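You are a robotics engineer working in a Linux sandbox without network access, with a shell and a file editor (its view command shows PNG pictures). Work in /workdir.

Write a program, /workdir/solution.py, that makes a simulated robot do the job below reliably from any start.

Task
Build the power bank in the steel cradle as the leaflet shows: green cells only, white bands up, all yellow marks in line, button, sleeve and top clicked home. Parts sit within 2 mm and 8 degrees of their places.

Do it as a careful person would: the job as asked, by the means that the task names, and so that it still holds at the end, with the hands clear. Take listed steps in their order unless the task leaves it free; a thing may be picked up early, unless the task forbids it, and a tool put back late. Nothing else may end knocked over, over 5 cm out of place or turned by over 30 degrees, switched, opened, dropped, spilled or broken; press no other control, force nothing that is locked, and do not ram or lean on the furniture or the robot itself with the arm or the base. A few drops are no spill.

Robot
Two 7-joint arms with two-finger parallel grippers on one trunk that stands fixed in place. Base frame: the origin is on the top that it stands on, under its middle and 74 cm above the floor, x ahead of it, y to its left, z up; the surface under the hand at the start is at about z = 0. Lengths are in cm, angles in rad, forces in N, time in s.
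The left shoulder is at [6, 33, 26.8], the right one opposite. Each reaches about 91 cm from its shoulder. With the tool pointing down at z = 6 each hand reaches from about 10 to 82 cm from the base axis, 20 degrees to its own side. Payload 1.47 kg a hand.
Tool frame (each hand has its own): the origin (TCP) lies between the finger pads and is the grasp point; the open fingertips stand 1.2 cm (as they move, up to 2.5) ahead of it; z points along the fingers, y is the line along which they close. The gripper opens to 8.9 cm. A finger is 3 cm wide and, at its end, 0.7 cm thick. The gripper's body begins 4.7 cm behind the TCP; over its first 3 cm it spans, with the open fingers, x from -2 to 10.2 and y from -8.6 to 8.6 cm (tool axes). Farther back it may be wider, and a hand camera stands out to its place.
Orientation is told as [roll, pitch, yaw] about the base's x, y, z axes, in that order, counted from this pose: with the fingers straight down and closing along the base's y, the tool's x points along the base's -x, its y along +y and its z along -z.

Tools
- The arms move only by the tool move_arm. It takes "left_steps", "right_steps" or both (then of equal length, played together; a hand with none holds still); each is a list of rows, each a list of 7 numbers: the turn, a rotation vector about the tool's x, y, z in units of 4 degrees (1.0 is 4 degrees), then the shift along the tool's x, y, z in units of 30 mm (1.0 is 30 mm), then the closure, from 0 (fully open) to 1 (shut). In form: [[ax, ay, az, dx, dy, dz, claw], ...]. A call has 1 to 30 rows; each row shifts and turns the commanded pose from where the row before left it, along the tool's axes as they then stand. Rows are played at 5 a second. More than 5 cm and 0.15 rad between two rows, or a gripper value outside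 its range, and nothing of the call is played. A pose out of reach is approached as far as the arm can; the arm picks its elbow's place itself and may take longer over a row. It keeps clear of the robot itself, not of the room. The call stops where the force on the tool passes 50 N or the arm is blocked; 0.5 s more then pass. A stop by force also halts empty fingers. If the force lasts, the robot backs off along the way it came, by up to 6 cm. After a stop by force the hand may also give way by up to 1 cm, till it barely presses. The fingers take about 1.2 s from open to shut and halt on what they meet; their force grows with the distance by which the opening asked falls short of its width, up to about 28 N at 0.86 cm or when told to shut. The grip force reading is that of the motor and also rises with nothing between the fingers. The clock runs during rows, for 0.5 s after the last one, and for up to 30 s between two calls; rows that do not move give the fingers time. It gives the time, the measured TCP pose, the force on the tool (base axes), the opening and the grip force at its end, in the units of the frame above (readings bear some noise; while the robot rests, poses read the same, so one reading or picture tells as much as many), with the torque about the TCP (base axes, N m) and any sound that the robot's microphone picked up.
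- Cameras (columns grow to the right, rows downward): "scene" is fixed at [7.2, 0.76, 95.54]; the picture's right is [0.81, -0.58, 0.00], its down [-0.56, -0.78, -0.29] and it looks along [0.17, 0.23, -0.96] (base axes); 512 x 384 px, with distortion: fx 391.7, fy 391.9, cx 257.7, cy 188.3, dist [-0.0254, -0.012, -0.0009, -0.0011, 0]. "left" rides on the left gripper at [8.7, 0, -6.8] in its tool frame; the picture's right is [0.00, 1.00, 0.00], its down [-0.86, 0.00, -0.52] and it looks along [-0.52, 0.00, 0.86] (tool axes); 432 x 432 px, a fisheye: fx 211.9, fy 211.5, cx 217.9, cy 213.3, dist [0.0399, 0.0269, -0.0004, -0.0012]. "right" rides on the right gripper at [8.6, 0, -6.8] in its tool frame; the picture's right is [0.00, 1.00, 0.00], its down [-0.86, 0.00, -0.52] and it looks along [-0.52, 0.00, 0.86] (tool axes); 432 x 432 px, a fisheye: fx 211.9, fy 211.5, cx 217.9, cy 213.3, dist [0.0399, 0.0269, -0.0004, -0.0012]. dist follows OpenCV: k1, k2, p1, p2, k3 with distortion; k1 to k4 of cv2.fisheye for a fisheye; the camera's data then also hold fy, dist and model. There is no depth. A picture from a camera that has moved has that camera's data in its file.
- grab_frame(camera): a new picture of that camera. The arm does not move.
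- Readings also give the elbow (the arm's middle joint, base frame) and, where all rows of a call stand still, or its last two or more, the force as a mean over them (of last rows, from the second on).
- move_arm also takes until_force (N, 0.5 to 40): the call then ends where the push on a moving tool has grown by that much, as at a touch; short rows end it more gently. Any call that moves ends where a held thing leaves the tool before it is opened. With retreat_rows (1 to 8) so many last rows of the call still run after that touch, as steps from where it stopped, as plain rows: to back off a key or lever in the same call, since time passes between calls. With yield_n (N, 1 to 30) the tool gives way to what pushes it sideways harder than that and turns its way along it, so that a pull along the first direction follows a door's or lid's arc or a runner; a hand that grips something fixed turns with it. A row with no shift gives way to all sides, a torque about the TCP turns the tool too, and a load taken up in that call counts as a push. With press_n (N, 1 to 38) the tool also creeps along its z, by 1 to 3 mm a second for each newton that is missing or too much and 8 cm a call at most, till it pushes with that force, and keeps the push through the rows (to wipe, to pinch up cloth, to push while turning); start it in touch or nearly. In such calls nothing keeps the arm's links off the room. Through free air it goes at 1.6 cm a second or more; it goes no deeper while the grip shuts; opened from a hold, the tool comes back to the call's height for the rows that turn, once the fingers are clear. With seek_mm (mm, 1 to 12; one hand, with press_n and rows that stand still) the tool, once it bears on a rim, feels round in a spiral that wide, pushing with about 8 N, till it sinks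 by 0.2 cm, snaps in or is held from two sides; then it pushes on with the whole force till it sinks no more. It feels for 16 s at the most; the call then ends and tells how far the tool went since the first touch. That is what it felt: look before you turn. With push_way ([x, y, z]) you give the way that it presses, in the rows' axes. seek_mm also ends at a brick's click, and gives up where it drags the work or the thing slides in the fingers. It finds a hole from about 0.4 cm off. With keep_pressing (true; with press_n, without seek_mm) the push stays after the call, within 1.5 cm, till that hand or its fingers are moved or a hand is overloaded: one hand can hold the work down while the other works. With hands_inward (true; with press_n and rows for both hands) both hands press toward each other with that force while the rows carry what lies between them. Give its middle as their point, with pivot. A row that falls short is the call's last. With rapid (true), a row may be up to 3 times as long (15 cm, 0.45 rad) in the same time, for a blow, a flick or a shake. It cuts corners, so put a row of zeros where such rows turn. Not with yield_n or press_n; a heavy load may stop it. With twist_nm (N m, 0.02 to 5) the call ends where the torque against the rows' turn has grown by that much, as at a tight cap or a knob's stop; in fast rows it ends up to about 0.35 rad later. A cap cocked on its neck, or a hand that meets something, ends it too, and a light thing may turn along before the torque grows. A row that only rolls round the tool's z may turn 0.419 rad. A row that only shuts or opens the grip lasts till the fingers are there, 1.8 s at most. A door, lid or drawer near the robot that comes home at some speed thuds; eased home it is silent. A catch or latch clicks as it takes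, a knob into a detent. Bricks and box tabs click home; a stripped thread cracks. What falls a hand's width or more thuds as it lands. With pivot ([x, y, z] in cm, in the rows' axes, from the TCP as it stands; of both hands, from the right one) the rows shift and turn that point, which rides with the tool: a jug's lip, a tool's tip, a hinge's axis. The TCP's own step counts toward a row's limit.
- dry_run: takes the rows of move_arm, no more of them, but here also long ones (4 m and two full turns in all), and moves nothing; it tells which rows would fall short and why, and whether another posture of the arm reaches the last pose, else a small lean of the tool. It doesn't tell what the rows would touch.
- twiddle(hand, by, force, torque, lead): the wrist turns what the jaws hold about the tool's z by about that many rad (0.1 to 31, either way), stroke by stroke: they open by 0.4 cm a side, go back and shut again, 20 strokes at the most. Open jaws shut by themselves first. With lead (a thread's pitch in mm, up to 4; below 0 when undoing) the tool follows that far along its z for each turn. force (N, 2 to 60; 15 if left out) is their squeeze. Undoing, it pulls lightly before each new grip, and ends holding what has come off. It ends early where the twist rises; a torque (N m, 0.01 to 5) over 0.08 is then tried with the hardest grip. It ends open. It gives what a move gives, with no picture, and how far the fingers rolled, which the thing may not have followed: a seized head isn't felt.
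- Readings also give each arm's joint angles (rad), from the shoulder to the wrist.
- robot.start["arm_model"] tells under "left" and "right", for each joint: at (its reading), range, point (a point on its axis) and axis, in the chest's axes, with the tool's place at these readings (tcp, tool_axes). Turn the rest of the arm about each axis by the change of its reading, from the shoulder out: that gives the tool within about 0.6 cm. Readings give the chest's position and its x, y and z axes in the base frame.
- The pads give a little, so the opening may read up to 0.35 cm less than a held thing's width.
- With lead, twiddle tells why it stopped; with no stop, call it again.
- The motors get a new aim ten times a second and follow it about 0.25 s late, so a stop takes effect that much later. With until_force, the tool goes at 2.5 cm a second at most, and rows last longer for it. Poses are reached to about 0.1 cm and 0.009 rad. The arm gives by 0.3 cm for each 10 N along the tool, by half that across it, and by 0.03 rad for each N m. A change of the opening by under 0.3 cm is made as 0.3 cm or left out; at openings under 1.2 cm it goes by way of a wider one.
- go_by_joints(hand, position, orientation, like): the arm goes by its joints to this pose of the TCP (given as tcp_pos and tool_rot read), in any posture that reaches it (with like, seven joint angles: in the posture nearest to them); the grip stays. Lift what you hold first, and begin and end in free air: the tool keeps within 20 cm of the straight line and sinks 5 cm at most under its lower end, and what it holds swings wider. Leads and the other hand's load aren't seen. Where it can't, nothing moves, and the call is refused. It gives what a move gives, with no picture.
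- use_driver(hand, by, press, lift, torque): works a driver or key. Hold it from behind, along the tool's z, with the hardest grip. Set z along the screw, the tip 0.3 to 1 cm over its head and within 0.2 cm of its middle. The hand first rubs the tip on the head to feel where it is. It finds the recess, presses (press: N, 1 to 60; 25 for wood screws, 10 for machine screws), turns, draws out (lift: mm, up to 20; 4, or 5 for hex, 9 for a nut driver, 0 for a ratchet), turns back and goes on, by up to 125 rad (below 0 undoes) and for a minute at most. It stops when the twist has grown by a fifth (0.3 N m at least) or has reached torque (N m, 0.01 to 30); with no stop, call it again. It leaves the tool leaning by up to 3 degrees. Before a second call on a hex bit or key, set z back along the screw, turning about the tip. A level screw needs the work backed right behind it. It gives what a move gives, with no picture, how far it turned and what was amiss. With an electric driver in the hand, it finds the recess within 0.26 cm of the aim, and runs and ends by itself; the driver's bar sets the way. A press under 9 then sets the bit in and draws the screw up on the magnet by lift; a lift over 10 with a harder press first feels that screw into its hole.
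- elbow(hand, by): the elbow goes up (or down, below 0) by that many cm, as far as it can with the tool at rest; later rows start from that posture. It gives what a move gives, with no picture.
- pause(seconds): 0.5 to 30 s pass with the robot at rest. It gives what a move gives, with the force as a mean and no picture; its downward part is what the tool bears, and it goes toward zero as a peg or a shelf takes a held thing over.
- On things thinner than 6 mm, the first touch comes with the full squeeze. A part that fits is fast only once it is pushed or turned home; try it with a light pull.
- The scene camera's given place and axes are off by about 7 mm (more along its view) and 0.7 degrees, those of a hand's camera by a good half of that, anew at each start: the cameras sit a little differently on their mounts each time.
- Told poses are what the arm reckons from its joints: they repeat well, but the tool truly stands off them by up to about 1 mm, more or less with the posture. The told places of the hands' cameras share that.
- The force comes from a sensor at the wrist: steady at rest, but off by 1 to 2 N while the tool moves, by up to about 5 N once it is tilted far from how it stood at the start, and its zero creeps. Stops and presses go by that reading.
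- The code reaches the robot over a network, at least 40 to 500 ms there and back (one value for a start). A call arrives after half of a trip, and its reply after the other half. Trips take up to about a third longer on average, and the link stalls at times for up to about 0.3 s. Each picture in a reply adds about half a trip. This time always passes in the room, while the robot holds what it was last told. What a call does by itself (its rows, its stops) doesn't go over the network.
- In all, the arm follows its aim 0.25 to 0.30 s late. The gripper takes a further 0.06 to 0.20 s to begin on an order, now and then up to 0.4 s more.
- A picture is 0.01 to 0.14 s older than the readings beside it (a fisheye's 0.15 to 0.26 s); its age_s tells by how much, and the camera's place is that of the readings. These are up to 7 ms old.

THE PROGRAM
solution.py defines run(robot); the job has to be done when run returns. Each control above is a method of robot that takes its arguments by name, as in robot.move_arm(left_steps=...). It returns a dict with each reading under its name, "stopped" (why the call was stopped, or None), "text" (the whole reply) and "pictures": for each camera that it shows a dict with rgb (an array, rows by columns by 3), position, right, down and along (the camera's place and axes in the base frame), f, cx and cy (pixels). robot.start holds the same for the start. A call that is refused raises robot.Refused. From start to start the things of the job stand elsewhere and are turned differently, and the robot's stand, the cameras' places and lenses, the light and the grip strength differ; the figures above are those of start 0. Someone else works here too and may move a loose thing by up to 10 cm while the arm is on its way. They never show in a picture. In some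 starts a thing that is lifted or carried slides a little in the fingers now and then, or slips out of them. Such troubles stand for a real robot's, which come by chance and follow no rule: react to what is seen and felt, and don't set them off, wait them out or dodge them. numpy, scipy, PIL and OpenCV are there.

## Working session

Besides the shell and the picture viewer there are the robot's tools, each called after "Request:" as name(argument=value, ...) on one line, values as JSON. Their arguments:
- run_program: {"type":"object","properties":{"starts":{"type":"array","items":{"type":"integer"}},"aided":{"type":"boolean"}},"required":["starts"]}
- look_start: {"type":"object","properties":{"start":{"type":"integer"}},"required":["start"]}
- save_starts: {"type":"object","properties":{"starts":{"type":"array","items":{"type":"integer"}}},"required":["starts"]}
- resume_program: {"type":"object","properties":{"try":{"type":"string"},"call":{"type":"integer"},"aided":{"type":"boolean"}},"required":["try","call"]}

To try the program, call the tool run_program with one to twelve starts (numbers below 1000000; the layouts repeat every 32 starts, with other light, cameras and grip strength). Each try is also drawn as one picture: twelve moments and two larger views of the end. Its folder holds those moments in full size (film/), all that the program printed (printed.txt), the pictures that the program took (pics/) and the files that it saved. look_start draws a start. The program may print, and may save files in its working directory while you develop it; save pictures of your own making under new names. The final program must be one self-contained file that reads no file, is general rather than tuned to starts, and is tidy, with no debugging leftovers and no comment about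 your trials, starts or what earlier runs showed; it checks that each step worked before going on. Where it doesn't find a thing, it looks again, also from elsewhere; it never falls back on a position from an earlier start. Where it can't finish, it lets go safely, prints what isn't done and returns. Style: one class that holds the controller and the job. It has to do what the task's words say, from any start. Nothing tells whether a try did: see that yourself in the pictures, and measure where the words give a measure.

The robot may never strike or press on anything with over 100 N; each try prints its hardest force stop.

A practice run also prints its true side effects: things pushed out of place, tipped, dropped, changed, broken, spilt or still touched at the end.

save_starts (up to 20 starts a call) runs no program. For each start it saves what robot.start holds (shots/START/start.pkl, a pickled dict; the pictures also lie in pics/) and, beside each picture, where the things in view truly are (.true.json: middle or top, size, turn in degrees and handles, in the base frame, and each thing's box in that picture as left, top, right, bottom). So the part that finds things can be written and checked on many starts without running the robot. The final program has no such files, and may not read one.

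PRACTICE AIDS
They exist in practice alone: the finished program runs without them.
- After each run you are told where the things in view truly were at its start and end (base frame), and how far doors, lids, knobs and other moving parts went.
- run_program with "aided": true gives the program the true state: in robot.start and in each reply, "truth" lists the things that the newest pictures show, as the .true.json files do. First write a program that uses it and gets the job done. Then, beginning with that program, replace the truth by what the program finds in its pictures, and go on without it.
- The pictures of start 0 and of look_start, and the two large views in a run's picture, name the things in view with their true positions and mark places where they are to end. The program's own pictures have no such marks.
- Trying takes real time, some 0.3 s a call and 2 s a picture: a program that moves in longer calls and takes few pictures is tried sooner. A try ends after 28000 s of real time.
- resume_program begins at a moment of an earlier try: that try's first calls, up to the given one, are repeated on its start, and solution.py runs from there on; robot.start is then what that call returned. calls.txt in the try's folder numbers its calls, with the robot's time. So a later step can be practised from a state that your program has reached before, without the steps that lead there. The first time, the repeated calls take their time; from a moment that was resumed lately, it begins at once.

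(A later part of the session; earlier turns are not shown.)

```bash
cd /workdir; cat src/m3.py
```

```text
    # ------------------------------------------------------------------ finding things

    def others(self, *apart):
        """All that stands on the bench or is in the hand, apart from these things."""
        things = [*self.fixtures, *self.stack, *self.loose]
        if self.held:
            self.held.pose = self.tool() @ self.held.in_hand
            things.append(self.held)
        return [thing for thing in things if all(thing is not t for t in apart)]

    def ground(self, spacing):
        """A grid over the part of the table where things may lie."""
        frame, spans = np.eye(4), ((8, 80), (-65, 65))
        if self.stack:
            frame, spans = self.stack[0].pose, ((-27.5, 32), (-38, 26))
        xs, ys = np.meshgrid(*(np.arange(*span, spacing) for span in spans))
        return apply(frame, np.stack([xs, ys, 0 * xs], -1))

    def read_colours(self, view):
        """Gives a view each pixel's brightness, redness and blueness relative to the table."""
        logs = np.log(view.rgb + 8)
        shades = np.stack([logs.mean(2), logs[..., 0] - logs[..., 1], logs[..., 2] - logs[..., 1]], 2)
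        spots = self.ground(1.5).reshape(-1, 3)
        spots = spots[np.linalg.norm(spots - view.told[:3, 3], axis=1) < 1.8 * view.told[2, 3] + 8]
        spots = spots[self.in_sight(view, spots, self.others())]
        if len(spots) > 40:
            seen = self.sample(shades, self.project(view, spots))
            low, high = np.percentile(seen[:, 2], (5, 25))
            table = np.median(seen[(seen[:, 2] >= low) & (seen[:, 2] <= high)], axis=0)
            alike = (np.abs(seen - table) < (0.6, 0.05, 0.05)).all(1)
            self.table_colour[view.hand] = np.median(seen[alike], axis=0) if alike.any() else table
        view.shades = shades - self.table_colour.get(view.hand, np.median(shades, (0, 1)))

    @staticmethod
    def coloured(view, kind):
        return cv2.inRange(view.shades, *map(tuple, kind.colour.T.tolist())).astype(np.float32) / 255

    @staticmethod
    def resting(kind, turn, spot):
        """The pose, so turned, with the thing's middle over a spot and its foot at its level."""
        lowest = (kind.hull @ turn[:3, :3].T)[:, 2].min()
        return pose(np.subtract(spot, [*(turn[:3, :3] @ kind.middle)[:2], lowest]), turn[:3, :3])

    @staticmethod
    def middle(thing):
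        return apply(thing.pose, thing.kind.middle)

    def distance(self, view, thing):
        return np.linalg.norm(self.middle(thing) - self.camera(view)[:3, 3])

    def filled(self, view, thing, others):
        """How much of a thing's inside is in sight, and how much of that has its colour."""
        inner = apply(thing.pose, thing.kind.inner)
        seen = self.in_sight(view, inner, others)
        bare = seen & self.in_sight(view, inner, [Record(kind=thing.kind.cover, pose=thing.pose)])
        share = self.sample(self.coloured(view, thing.kind), self.project(view, inner[bare]))
        return seen.mean(), min(1.0, share.mean() / thing.kind.fill) if len(share) > 4 else 0.5

    def spills(self, view, thing):
        """How much of a rim just outside a thing's outline still has the thing's colour."""
        outline = self.project(view, apply(thing.pose, thing.kind.hull)).astype(np.float32)
        inside = np.zeros(view.rgb.shape[:2], np.uint8)
        cv2.fillConvexPoly(inside, np.rint(cv2.convexHull(outline)).astype(np.int32), 1)
        near, far = (cv2.dilate(inside, np.ones((k, k), np.uint8)) for k in (7, 13))
        return self.coloured(view, thing.kind)[far > near].mean() if inside.any() else 1.0

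    def match(self, view, kind, poses, reach, others):
        """The thing that fits the view best, each pose being shifted over the table within reach."""
        colour, last = self.coloured(view, kind), np.array(view.rgb.shape[1::-1]) - 1
        distance = np.linalg.norm(poses[0][:3, 3] - self.camera(view)[:3, 3])
        steps = np.arange(0, reach, max(distance / 190, reach / (14 if len(poses) > 1 else 28)))
        shifts = np.array(list(itertools.product(np.r_[-steps[:0:-1], steps], repeat=2)))
        found = []
        for guess in poses:
            edge, across = self.shown_edges(view, [Record(kind=kind, pose=guess)], others)
            inner = apply(guess, kind.inner[::3])
            inner = inner[self.in_sight(view, inner, others)]
            if len(edge) < 12 or len(inner) < 4:
                continue
            edge, across = edge[::1 + len(edge) // 110], across[::1 + len(edge) // 110]
            points = np.vstack([edge, inner])
            rates = self.pixel_rates(view, points, np.eye(4))[..., :2]
            pixels = self.project(view, points) + (rates @ shifts.T).transpose(2, 0, 1)
            x, y = np.clip(np.rint(pixels), 0, last).astype(int).transpose(2, 0, 1)
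            way = np.rint(np.arctan2(across[:, 1], across[:, 0]) * 8 / np.pi).astype(int) % 8
            score = view.edges[way, y[:, :len(edge)], x[:, :len(edge)]].mean(1, dtype=np.float32)
            score += 0.5 * np.minimum(colour[y[:, len(edge):], x[:, len(edge):]].mean(1) / kind.fill, 1)
            found.append((score.max(), flat_pose(*shifts[score.argmax()]) @ guess))
        best = None
        for _, guess in sorted(found, key=lambda entry: -entry[0])[:2]:
            thing = Record(kind=kind, pose=guess, sightings=[], misses=0)
            frame = pose(self.middle(thing))
            upright = kind.round and abs(guess[2, 2]) > 0.7
            seen = self.fit(view, [thing], frame, [0.3, 0.3, 0.02, 0.003, 0.003, 1e-4 if upright else 0.08], others)
            if seen:
                x, y, *_, yaw = seen.change
                thing.pose = frame @ flat_pose(x, y, yaw) @ inverse(frame) @ guess
                thing.sightings, thing.fill = [seen], self.filled(view, thing, others)[1]
                thing.quality = seen.quality = seen.support / kind.clear * min(1.0, thing.fill / 0.8)
                best = thing if best is None or thing.quality > best.quality else best
        return best

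    def track(self, view, thing):
        """Adds a sighting of a known thing, or notes that it has been moved or is gone."""
        others, distance = self.others(thing), self.distance(view, thing)
        shown, fill = self.filled(view, thing, others)
        if shown < 0.3 or distance > 55:
            return
        settled = self.views_taken[view.hand] > 3 and len(thing.sightings) > 1
        plain = shown > 0.7 and distance < 35 and thing.kind is not CRADLE
        for reach in (0.25, 1.0) if settled else (2.0,):
            found = self.match(view, thing.kind, [thing.pose], reach, others)
            if found and found.sightings[0].support * min(1, 0.45 + found.fill) > 0.65 * thing.kind.clear:
                break
        else:
            thing.misses += plain * (1 if fill > 0.4 else 3)
            if thing.misses >= min(3, 1 + len(thing.sightings)):
                self.lose(thing)
            return
        if settled and np.linalg.norm(self.middle(found) - self.middle(thing)) > 0.25 + 0.015 * distance:
            if not plain:
                return
            self.landmarks.append(Record(**vars(thing)))
            thing.sightings, thing.pose = [], found.pose
        thing.sightings, thing.misses = thing.sightings[-7:] + found.sightings, 0

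    def lose(self, thing, radius=9.0):
        """Forgets where a thing is, and marks the table round its last place as worth a look."""
        self.loose = [t for t in self.loose if t is not thing]
        if len(thing.sightings) > 1:
            self.landmarks.append(thing)
            self.tumbled.add(thing.kind.name)
        gaps = np.linalg.norm(self.patches[:, :2] - self.middle(thing)[:2], axis=1)
        self.unseen = np.maximum(self.unseen, 0.03 + np.exp(-0.5 * (gaps / radius) ** 2))

    def likely_spots(self, view, kind, turn):
        """Places where the view has the colour of a thing so turned, and no known thing is."""
        extent = np.ptp(kind.hull @ turn[:3, :3].T, axis=0)
        ground, eye = self.ground(0.4), self.camera(view)[:3, 3]
        near = np.linalg.norm(ground - eye, axis=2) < (70 if kind is CRADLE else 30 + 3 * extent.max())
        colour, votes = self.coloured(view, kind), np.zeros(near.shape, np.float32)
        heights = extent[2] * np.array([0.2, 0.5, 0.8] if extent[2] > 3 else [0.5])
        for height in heights:
            points = ground[near] + height * UP
            vote = self.sample(colour, self.project(view, points))
            behind = eye + (points[vote > 0] - eye) * eye[2] / (eye[2] - height)
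            vote[vote > 0] *= (self.in_sight(view, points[vote > 0], self.fixtures[1:])
                               & self.in_sight(view, behind, self.others(*self.fixtures[1:]), 0.35))
            votes[near] += vote / len(heights)
        size = np.sqrt(extent[0] * extent[1]) / 0.4
        inside, around = (cv2.GaussianBlur(votes, (0, 0), k * size) for k in (0.3, 0.9))
        blobs = (inside - around) / kind.fill
        window = np.ones((2 * int(size / 2) + 3,) * 2, np.uint8)
        peaks = (blobs > 0.16) & (blobs == cv2.dilate(blobs, window))
        return ground[peaks][np.argsort(-blobs[peaks])][:kind.count + 2]

    def discover(self, view, kind):
        """New things of a kind that the view shows."""
        found = []
        for turn, span in kind.rests[:None if kind.name in self.tumbled else 1]:
            yaws = np.arange(0, span, np.pi / 24) if span else [0.0]
            for spot in self.likely_spots(view, kind, turn):
                poses = [self.resting(kind, flat_pose(0, 0, yaw) @ turn, spot) for yaw in yaws]
                thing = self.match(view, kind, poses, 0.8 + 0.35 * np.ptp(kind.hull, axis=0).max(), self.others())
                if thing and self.filled(view, thing, self.others())[0] > 0.5:
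                    thing.spill = self.spills(view, thing)
                    thing.quality -= max(0.0, thing.spill - 0.2) + 0.05 * (turn[2, 2] < 0.5)
                    found.append(thing)
        return found

    def overlap(self, a, b):
        """Whether either thing's middle part lies in the other."""
        def within(thing, other):
            points = apply(inverse(other.pose) @ thing.pose, thing.kind.inner)
            return any((points @ s.normals.T < s.limits + 0.1).all(1).any() for s in other.kind.solids)
        return within(a, b) or within(b, a)

    def evidence(self, view, thing, others):
        """How well a view bears out the signs of a thing in that pose; below 0 it belies them."""
        total = 0.0
        for mark in thing.kind.signs:
            spots, beside = apply(thing.pose, mark.spots), apply(thing.pose, mark.beside)
            towards = self.camera(view)[:3, 3] - spots
            facing = (towards * (mark.normals @ thing.pose[:3, :3].T)).sum(1)
            width = mark.size * view.focal[0] * facing / (towards ** 2).sum(1)
            shown = self.in_sight(view, np.vstack([spots, beside]), [thing, *others])
            shown = shown.reshape(2, -1).all(0) & (width > 1.2) & (facing > 0.2 * np.linalg.norm(towards, axis=1))
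            if shown.any():
                shades = [self.sample(view.shades, self.project(view, p[shown])) for p in (spots, beside)]
                contrast = np.median((shades[0] - shades[1]) @ mark.mix)
                total += np.clip(contrast - 1, -1, 1) * min(1.0, (width[shown].max() - 1.2) / 2)
        return total

    def orient(self, thing):
        """Picks, among the poses with the same outline, the one that the signs bear out."""
        twins, others = thing.kind.twins, self.others(thing)
        poses = [thing.pose @ twin for twin in twins]
        scores = np.array([sum(self.evidence(seen.view, Record(kind=thing.kind, pose=T), others)
                               for seen in thing.sightings) for T in poses])
        scores += [0.6 * T[2, 2] * (abs(T[2, 2]) > 0.5) for T in poses]
        best = int(np.argmax(scores - 1e-3 * np.arange(len(twins))))
        thing.pose = poses[best]
        for seen in thing.sightings:
            seen.points = apply(inverse(twins[best]), seen.points)
        rivals = [i for i, T in enumerate(poses) if i != best
                  and (thing.pose[2, 2] > 0.9 or T[:3, 2] @ thing.pose[:3, 2] < 0)]
        thing.margin = scores[best] - max(scores[rivals], default=-9)
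        thing.rivals = [poses[i] for i in rivals if scores[best] - scores[i] < 0.9]

    def place_leaflet(self, view):
        """Scores the leaflet's possible places by where the view shows paper and where table."""
        cradle = self.stack[0].pose
        spots = np.array(list(itertools.product(np.arange(-27, 30, 0.7), np.arange(12, 20, 0.4), [0])))
        seen = apply(cradle, spots)
        near = np.linalg.norm(seen - self.camera(view)[:3, 3], axis=1) < 45
        near &= self.in_sight(view, seen, self.others(*self.fixtures[1:]), 0.3)
        if near.any():
            shades = self.sample(view.shades, self.project(view, seen[near]))
            paper = np.clip((shades[:, 2] - 0.06) / 0.04, -1, 1)
            eye = apply(inverse(cradle), self.camera(view)[:3, 3])
            for i, (y, yaw) in enumerate(self.leaflet_lines):
                into = inverse(flat_pose(0, y, yaw) @ pose(turn=(-LEAFLET_LEAN, 0, 0)))
                start, ends = apply(into, eye), apply(into, spots[near])
                behind = ends[:, 1] * start[1] < 0
                crossing = start[0] + (ends[behind, 0] - start[0]) * start[1] / (start[1] - ends[behind, 1])
                self.leaflet_scores[i] += (np.abs(crossing - self.leaflet_shifts[:, None]) < 21) @ paper[behind]
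        line, shift = np.nonzero(self.leaflet_scores >= self.leaflet_scores.max() - 8)
        y, yaw = min(self.leaflet_lines[line].tolist())
        places = [flat_pose(0, y, yaw) @ flat_pose(x, 0) for x in {self.leaflet_shifts[shift.min()], self.leaflet_shifts[shift.max()]}]
        self.fixtures = [Record(kind=BENCH, pose=cradle)] + [
            Record(kind=LEAFLET, pose=cradle @ T @ pose(turn=(-LEAFLET_LEAN, 0, 0))) for T in places]

    def clearness(self, view, points, others):
        """How surely a view would show a small thing at each of these points (0..1)."""
        gaps = np.linalg.norm(points - self.camera(view)[:3, 3], axis=1)
        return self.in_sight(view, points, others) * np.clip((40 - gaps) / 14, 0, 0.85)

    def study(self, view):
        """Brings all that is known of the bench up to date with a new view."""
        self.views_taken[view.hand] += 1
        self.read_colours(view)
        if self.stack:
            self.track(view, self.stack[0])
        else:
            found = [thing for thing in self.discover(view, CRADLE) if thing.quality > 0.7]
            for thing in found:
                self.orient(thing)
            found = [thing for thing in found if thing.margin > 0.5]
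            if not found:
                return
            self.stack = [max(found, key=lambda thing: thing.quality)]
            self.stack[0].seat = np.eye(4)
            patches = self.ground(3.0).reshape(-1, 3)
            x, y, _ = apply(inverse(self.stack[0].pose), patches).T
            self.patches = patches[((y < 15) | (x > 22)) & (np.maximum(abs(x), abs(y)) > 5) & ((abs(x - 18) > 2.5) | (abs(y + 3.5) > 11))]
            self.unseen = np.exp(-0.5 * (np.linalg.norm(self.patches - self.stack[0].pose[:3, 3], axis=1) / 20) ** 2)
        self.place_leaflet(view)
        for thing in list(self.loose):
            self.track(view, thing)
        wanted = [k for k in PARTS if sum(t.kind is k for t in self.others(*self.loose)) < k.count]
        found = [thing for thing in self.loose if len(thing.sightings) < 2 and thing.sightings[-1].view is not view]
        self.loose = [thing for thing in self.loose if all(thing is not t for t in found)]
        found += [thing for k in wanted for thing in self.discover(view, k)]
        for thing in sorted(found, key=lambda thing: -thing.quality):
            if thing.quality > 0.7 and not any(self.overlap(thing, t) for t in self.others()):
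                self.loose.append(thing)
        self.adjust([self.stack[0], *self.loose, *self.landmarks])
        for thing in [self.stack[0], *self.loose]:
            if thing.sightings[-1].view is view and (thing.kind is not CRADLE):
                self.orient(thing)
        self.unseen *= 1 - self.clearness(view, self.patches, self.others())
```

```bash
cd /workdir; cat src/m4.py
```

```text
    # ------------------------------------------------------------------ looking round

    def look(self):
        self.call("pause", seconds=0.5)
        picture = self.call("grab_frame", camera=self.hand)["pictures"][self.hand]
        view = self.view_of(picture, self.hand)
        self.study(view)
        self.last_view[self.hand] = view
        self.viewpoints.append(view.told[:3, 3])
        return view

    def go(self, plan):
        self.travel(plan.posture, self.surroundings(self.opening(), load=self.load_of(self.held)))

    def plan_way(self, way, world, posture=None):
        """The best posture for a way of the tool: near the given one and not far from the usual."""
        posture = self.joints() if posture is None else posture
        usual = np.r_[self.arms[self.hand].usual[:6], posture[6]]
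        return self.posture_along(way, world, (posture + usual) / 2)

    def look_for(self, points, weights, normals=None):
        """Looks from the new place that shows the most of these points."""
        gaps = np.linalg.norm(points[:, None] - points, axis=2)
        centre = points[(np.exp(-0.5 * (gaps / 12) ** 2) @ weights).argmax()]
        sight = Record(**vars(self.last_view[self.hand]))
        gripper, others = np.vstack(self.hand_spheres(self.opening())), self.others(self.held)
        gripper = gripper[np.linalg.norm(gripper[:, :3] - self.lens[self.hand][:3, 3], axis=1) > 6]
        options = []
        for x, y, yaw, z in itertools.product(*[np.arange(-16, 17, 8)] * 2, np.arange(8) * np.pi / 4, (15, 21)):
            tool = flat_pose(centre[0] + x, centre[1] + y, yaw, z) @ pose(turn=TOOL_DOWN)
            sight.told = tool @ self.lens[self.hand]
            sight.robot = np.c_[apply(tool, gripper[:, :3]), gripper[:, 3]]
            worth = weights * self.clearness(sight, points, others)
            if normals is not None:
                towards = sight.told[:3, 3] - points
                worth *= np.clip(2.5 * (towards * normals).sum(1) / np.linalg.norm(towards, axis=1) - 0.5, 0, 1)
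            been = np.linalg.norm(np.reshape(self.viewpoints[-8:], (-1, 3)) - sight.told[:3, 3], axis=1)
            options.append((worth.sum() * np.prod(1 - 0.8 * np.exp(-0.5 * (been / 5) ** 2)), tool))
        world, plans = self.surroundings(self.opening()), []
        for worth, tool in sorted(options, key=lambda option: -option[0]):
            if worth <= 0 or len(plans) > 14 or plans and worth < 0.5 * plans[0].worth:
                break
            plan = self.plan_way([tool], world)
            if plan:
                plan.worth = worth
                plans.append(plan)
        if not plans:
            return False
        self.go(max(plans, key=lambda plan: plan.worth / (2.5 + plan.cost)))
        self.look()
        return True

    def find_cradle(self):
        """Looks for the cradle from where the hands are, turning the wrists if need be."""
        for hand in self.arms:
            self.last_view[hand] = self.view_of(self.robot.start["pictures"][hand], hand)
            self.lens[hand] = inverse(self.tool(hand)) @ self.last_view[hand].told
            self.study(self.last_view[hand])
        starts = {hand: self.tool(hand) for hand in self.arms}
        for lean, hand, turn in itertools.product((0, 0.3), self.arms, (-1.3, 1.3, -2.6, 2.6, 0)):
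            if self.stack:
                break
            self.hand = hand
            tool = starts[hand] @ pose(turn=(0, 0, turn)) @ pose(turn=(0, lean, 0))
            plan = self.posture_along([tool], self.surroundings(FULL_OPENING), self.joints())
            if plan and np.abs(plan.posture - self.joints())[:6].max() < 0.7:
                self.go(plan)
                self.look()
        if not self.stack:
            raise Setback("the cradle is nowhere to be seen")

    def lacking(self):
        """The kinds of which fewer parts are known for sure than the power bank needs."""
        sure = [*self.stack, *(thing for thing in self.loose if len(thing.sightings) > 1)]
        return [kind for kind in PARTS if sum(thing.kind is kind for thing in sure) < kind.count]

    def find(self, kind):
        """Looks round till all parts are known, and which way round one of this kind is."""
        for attempt in range(30):
            doubtful = [self.middle(t) + t.kind.height * UP for t in self.loose if len(t.sightings) < 2]
            choice = [t for t in self.loose if t.kind is kind and len(t.sightings) > 1]
            if self.lacking() and (doubtful or self.unseen.max() > 0.05) and (attempt < 8 or not choice):
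                worth = self.unseen > 0.1 * self.unseen.max()
                weights = np.r_[self.unseen[worth], np.full(len(doubtful), 3.0)]
                if self.look_for(np.vstack([self.patches[worth], *doubtful]), weights):
                    continue
            if not choice:
                self.tumbled.add(kind.name)
                self.unseen = np.ones(len(self.patches))
                continue
            thing = max(choice, key=lambda t: (t.pose[2, 2] > 0.9) - 0.005 * np.linalg.norm(self.middle(t) - self.tool()[:3, 3])
                        + 0.3 * np.mean([seen.quality for seen in t.sightings]))
            if not thing.rivals or attempt > 20:
                return thing
            signs = [(apply(T, mark.spots), mark.normals @ T[:3, :3].T)
                     for T in (thing.pose, *thing.rivals) for mark in kind.signs]
            spots, normals = (np.vstack(values) for values in zip(*signs))
            if not self.look_for(spots, np.ones(len(spots)), normals):
                return thing
        raise Setback(f"no {kind.name} is to be seen")

    def park(self, spot):
        """Takes the hand away from a spot, to its own side, to make room for the other one."""
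        if np.linalg.norm(self.tool()[:2, 3] - spot[:2]) > 42:
            return
        world, plans = self.surroundings(self.opening()), []
        for bearing, radius, yaw in itertools.product((-0.5, 0, 0.5), (26, 34), np.arange(4) * np.pi / 2):
            tool = pose(self.arms[self.hand].foot) @ flat_pose(0, 0, bearing) @ flat_pose(radius, 0, yaw, 36) @ pose(turn=TOOL_DOWN)
            plan = self.plan_way([tool], world)
            if plan:
                plan.cost -= 0.5 * min(45, np.linalg.norm(tool[:2, 3] - spot[:2]))
                plans.append(plan)
        if plans:
            self.go(min(plans, key=lambda plan: plan.cost))

    # ------------------------------------------------------------------ taking a part

    @staticmethod
    def load_of(thing):
        """A thing in the hand as spheres in the tool frame."""
        if thing is None:
            return None
        half = np.ptp(thing.kind.hull, axis=0) / 2
        radius = min(half.min(), 1.3)
        spots = [np.linspace(radius - h, h - radius, int(np.ceil(h / radius))) for h in half]
        centres = thing.kind.hull.min(0) + half + list(itertools.product(*spots))
        return np.c_[apply(thing.in_hand, centres), np.full(len(centres), radius)]

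    @staticmethod
    def way_down(tool, height):
        """Poses on the straight way down to a pose of the tool."""
        return [pose(h * UP) @ tool for h in np.linspace(height, 0, int(height / 1.8) + 2)]

    def headroom(self, tool, opening, load=None):
        """How far the tool has to rise for hand and load to be above all loose parts."""
        spheres = np.vstack([*self.hand_spheres(opening), *([] if load is None else [load])])
        return CLEAR_HEIGHT + 0.3 - (apply(tool, spheres[:, :3])[:, 2] - spheres[:, 3]).min()

    def feel_down(self, goal, step=0.3):
        """Goes toward a pose till the hand touches something; tells whether it got there."""
        for _ in range(4):
            before = self.tool()[:3, 3]
            stopped = self.line(goal, step, until_force=4.5)["stopped"]
            self.check_hold()
            if not stopped or np.linalg.norm(self.tool()[:3, 3] - goal[:3, 3]) < 0.1:
                return True
            if np.linalg.norm(self.tool()[:3, 3] - before) < 0.15:
                break
        return False

    def rise(self, least=0.0):
        """Lifts the hand straight up, till it and its load are above all loose parts."""
        height = max(least, self.headroom(self.tool(), self.opening(), self.load_of(self.held)))
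        goal = pose(height * UP) @ self.tool()
        for _ in range(3):
            if self.tool()[2, 3] < goal[2, 3] - 0.3:
                self.line(goal, 1.5)
                self.check_hold()

    def check_hold(self):
        """Raises a Setback if the part that was in the hand has left it."""
        if self.held and self.opening() < self.held.width - 0.45:
            thing, self.held = self.held, None
            thing.pose, thing.sightings = self.tool() @ thing.in_hand, []
            self.tumbled.add(thing.kind.name)
            self.lose(thing)
            self.call("pause", seconds=2.0)
            raise Setback(f"the {thing.kind.name} slipped out of the fingers")

    def refit(self, view, things, frame, spread):
        """Corrects the poses of things to what this view shows; None if it doesn't show them."""
        seen = self.fit(view, things, frame, spread, self.others(*things))
        if seen and seen.support > 0.3:
            for thing in things:
                thing.pose = seen.move @ thing.pose
            return seen

    def gauge_held(self, view, spread):
        """Measures how the part sits in the fingers; it may have slid down or swung a little."""
        held, tool = self.held, self.tool()
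        held.pose = tool @ held.in_hand
        frame = pose(apply(tool, (0, 0, tip_ahead(held.width) - 0.6)), tool[:3, :3])
        others, found = self.others(held), []
        for drop in (0, 0.3, 0.6) if spread[2] > 0.2 else (0,):
            guess = Record(kind=held.kind, pose=pose(-drop * UP) @ held.pose)
            seen = self.fit(view, [guess], frame, spread, others)
            if seen:
                found.append((seen.support - 0.1 * drop, seen.move @ guess.pose))
        support, fitted = max(found, key=lambda entry: entry[0], default=(0, None))
        if support > 0.3:
            held.in_hand = inverse(tool) @ fitted
        return support

    def take(self, thing, grip):
        """Picks a loose part up, checking on the way down that it still is where it was."""
        gape = grip.width + 1.4
        self.set_fingers(gape)
        self.go(grip.plan)
        planned = thing.pose @ grip.tool
        top = apply(thing.pose, thing.kind.hull)[:, 2].max()
        over = top + 1.0 + self.headroom(planned, gape) - CLEAR_HEIGHT
        for height in (over, 0.0, None):
            view = self.look()
            seen = any(thing is t for t in self.loose) and self.refit(
                view, [thing], pose(self.middle(thing)), [0.15, 0.15, 0.01, 0.002, 0.002, 1e-4 if thing.kind.round and abs(thing.pose[2, 2]) > 0.7 else 0.03])
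            goal = thing.pose @ grip.tool
            if (not seen or thing.misses or np.linalg.norm(goal[:3, 3] - planned[:3, 3]) > 0.8
                    or np.linalg.norm(turn_between(goal, planned)) > 0.25):
                raise Setback(f"the {thing.kind.name} is not where it was")
            if height is None:
                self.line(goal)
            elif not self.feel_down(pose(height * UP) @ goal, 0.6 if height else 0.3):
                raise Setback(f"the fingers met something beside the {thing.kind.name}")
        self.set_fingers(0)
        if abs(self.opening() - grip.width) > 0.3:
            self.set_fingers(gape)
            self.lose(thing)
            raise Setback(f"the fingers did not close on the {thing.kind.name} as they should")
        error = inverse(self.tool()) @ goal
        error = pose(error[:3, 3] * (1, 0, 1), turn_between(np.eye(4), error) * (0, 1, 0))
        self.loose = [t for t in self.loose if t is not thing]
        self.landmarks.append(thing)
        self.held = Record(kind=thing.kind, width=grip.width, in_hand=error @ inverse(grip.tool) @ grip.spin,
                           stand=grip.stand, tries=grip.tries)
        self.gauge_held(self.look(), [0.1, 0.06, 0.04, 0.003, 0.01, 0.01])
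        self.rise()

    # ------------------------------------------------------------------ building

    def seat_of(self, step):
        """Where a step's part belongs, going by the part that guides it in."""
        guide = next(thing for thing in self.stack if thing.kind is step.on)
        place = inverse(self.stack[0].pose) @ guide.pose @ inverse(guide.seat)
        yaw = (yaw_of(place) + np.pi / 4) % (np.pi / 2) - np.pi / 4
        middle = apply(place, guide.seat[:3, 3] + guide.kind.middle)
        return self.stack[0].pose @ flat_pose(*middle[:2], yaw) @ step.seat

    def tool_at(self, step, turn, foot, in_hand):
        """The tool's pose that holds the part over its seat, its foot at this height."""
        return self.seat_of(step) @ flat_pose(0, 0, turn, foot - step.seat[2, 3]) @ inverse(in_hand)

    def stack_top(self):
        return max(thing.pose[2, 3] + max(thing.kind.height, 1.6 * (thing.kind is CAP)) for thing in self.stack)

    def plan_seating(self, step, held, posture):
        """The cheapest way, from a posture, of bringing a part so held down onto its seat."""
        world = self.surroundings(held.width + 0.8, ignore=self.stack)
        hover, plans = max(self.stack_top() + 1.5, CLEAR_HEIGHT + 0.5), []
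        for turn in step.turns:
            tool = self.tool_at(step, turn, step.let_go, held.in_hand)
            plan = self.plan_way(self.way_down(tool, hover - step.let_go), world, posture)
            if plan:
                plan.turn, plan.hover = turn, hover
                plans.append(plan)
        return min(plans, key=lambda plan: plan.cost, default=None)

    def plan_grip(self, thing, tool, width):
        """A grip, given in the thing's frame, with the posture to begin it from; None if blocked."""
        goal = thing.pose @ tool
        way = self.way_down(goal, max(4.0, self.headroom(goal, width + 1.4)))
        plan = self.plan_way(way, self.surroundings(width + 1.4, ignore=[thing]))
        return plan and Record(tool=tool, width=width, plan=plan, cost=plan.cost, spin=np.eye(4), stand=np.eye(4), tries=0)

    def building_grip(self, thing, step):
        """The best grip from above by which a standing part can be both taken and seated."""
        kind, grips = thing.kind, []
        if thing.pose[2, 2] < 0.95:
            return None
        x, y, tips = kind.hold
        beside = 1.0 if kind is BUTTON else 0.0
        yaws = range(0, 360, 30) if kind.round else (90, 270) if kind is BOARD else range(0, 360, 90)
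        tools = [flat_pose(x, y, yaw, tips + tip_ahead(kind.width)) @ pose(turn=TOOL_DOWN) @ pose((beside, 0, 0))
                 for yaw in np.radians(yaws)]
        found = filter(None, (self.plan_grip(thing, tool, kind.width) for tool in tools))
        for grip in sorted(found, key=lambda grip: grip.cost):
            grip.spin = flat_pose(0, 0, yaw_of(grip.tool @ pose(turn=TOOL_DOWN)) * kind.round)
            held = Record(width=kind.width, in_hand=inverse(grip.tool) @ grip.spin)
            seating = len(grips) < 3 and self.plan_seating(step, held, grip.plan.posture)
            if seating:
                grip.cost, grip.tries = 0.6 * grip.cost + seating.cost, 2
                grips.append(grip)
        return min(grips, key=lambda grip: grip.cost, default=None)

    def gauge_stack(self, view, step):
        """Measures the part that guides this step's part in, together with what it stands on."""
        guide = next(thing for thing in self.stack if thing.kind is step.on)
        frame = pose(self.middle(guide))
        self.refit(view, self.stack[1:] or self.stack, frame, [0.1, 0.1, 0.02, 0.002, 0.002, 0.02])
        if len(self.stack) > 2:
            self.refit(view, [guide], frame, [0.03, 0.03, 0.01, 0.002, 0.002, 0.01])

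    def foot_height(self):
        return (self.tool() @ self.held.in_hand)[2, 3]

    def press(self, force, **options):
        """Pushes down, giving way sideways; tells whether something clicked."""
        return "snap" in self.play(self.still(8), press_n=force, **options or {"yield_n": 1.5})["text"]

    def ease(self):
        self.play(self.still(6), press_n=1.5, yield_n=1)

    def click_home(self):
        """Pushes harder and harder till there is a click."""
        clicked = any(self.press(force) for force in (9, 15, 21, 27, 34))
        self.ease()
        return clicked

    def lower_in(self, step, turn):
        """Lowers the held part into its place; tells whether it went in."""
        def tool_at(foot):
            return self.tool_at(step, turn, foot, self.held.in_hand)

        self.line(tool_at(self.foot_height()))
        drop = step.kind is CELL
        self.feel_down(tool_at(step.let_go - (0 if drop else 0.7)), 0.15)
        for options in ({}, {"seek_mm": 3}):
            if self.foot_height() > step.let_go + 0.25:
                self.press(8, **options)
                self.ease()
                self.check_hold()
        return self.foot_height() < step.let_go + 0.3

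    def install(self, step):
        """Brings the held part to its place, lets it go there and checks it."""
        plan = self.plan_seating(step, self.held, self.joints())
        if plan is None:
            raise Setback(f"the {step.kind.name} cannot be brought to its place as it is held")
        self.go(plan)
        for foot in (plan.hover, step.rim + 0.5):
            self.line(self.tool_at(step, plan.turn, self.foot_height(), self.held.in_hand))
            self.feel_down(self.tool_at(step, plan.turn, foot, self.held.in_hand))
            view = self.look()
            self.check_hold()
            self.gauge_held(view, [0.08, 0.08, 0.3, 0.005, 0.04, 0.01])
            self.gauge_stack(view, step)
        self.clicks = 0
        if not self.lower_in(step, plan.turn) and not self.clicks:
            self.rise(plan.hover - self.foot_height())
            raise Setback(f"the {step.kind.name} did not go in")
        if step.click and not step.fingertips and not self.clicks and not self.click_home():
            self.rise(plan.hover - self.foot_height())
            raise Setback(f"the {step.kind.name} did not click")
        seat = self.seat_of(step) @ flat_pose(0, 0, plan.turn)
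        self.set_fingers(self.held.width + 0.8)
        self.held, above = None, self.tool()
        self.stack.append(Record(kind=step.kind, pose=seat, seat=step.seat, sightings=[]))
        self.rise(4.0)
        if step.fingertips and not self.clicks:
            self.push_home(step)
        self.inspect(step)

    def push_home(self, step):
        """Pushes the topmost part home with both fingertips on its rim."""
        self.set_fingers(step.fingertips)
        seat = self.stack[-1].pose
        yaw = np.round(wrap(yaw_of(self.tool() @ pose(turn=TOOL_DOWN)) - yaw_of(seat)) / (np.pi / 2)) * np.pi / 2
        rim = seat @ flat_pose(0, 0, yaw, step.kind.height + tip_ahead(step.fingertips)) @ pose(turn=TOOL_DOWN)
        self.line(pose(1.5 * UP) @ rim)
        self.feel_down(pose(-0.5 * UP) @ rim, 0.15)
        clicked = self.clicks or self.click_home()
        proud = self.tool()[2, 3] - rim[2, 3]
        self.rise(4.0)
        if not clicked or abs(proud) > 0.25:
            print(f"The {step.kind.name} stands {proud:.2f} cm proud; click: {clicked}")

    def inspect(self, step):
        """Checks in a picture that the last part sits in its place."""
        self.set_fingers(7.0)
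        thing, view = self.stack[-1], self.look()
        self.gauge_stack(view, step)
        seen = self.refit(view, [thing], pose(self.middle(thing)), [0.1, 0.1, 0.02, 0.002, 0.002, 1e-4 if thing.kind.round else 0.03])
        if not seen:
            print(f"The {step.kind.name} is not seen in its place")

    def carry_out(self, step):
        """Does one step of the leaflet, going about it anew after each setback."""
        done = len(self.stack)
        for _ in range(24):
            try:
                self.check_hold()
                self.rise()
                if self.held and self.held.tries:
                    self.held.tries -= 1
                    self.install(step)
                elif self.held:
                    self.put_down()
                elif self.hand != self.main:
                    self.park(self.stack[0].pose[:3, 3])
                    self.hand = self.main
                else:
                    thing = self.find(step.kind)
                    grip = self.building_grip(thing, step)
                    self.take(thing, grip) if grip else self.rearrange(thing)
            except Setback as setback:
                print(f"Setback: {setback}.")
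            if len(self.stack) > done:
                return
        raise Setback(f"the {step.kind.name} could not be put in")

    def build(self):
        self.find_cradle()
        cradle = self.stack[0].pose[:3, 3]
        self.main, self.helper = sorted(self.arms, key=lambda hand: np.linalg.norm(self.arms[hand].foot - cradle))
        self.hand = self.helper
        for step in STEPS:
            self.carry_out(step)
        self.rise(6.0)
```

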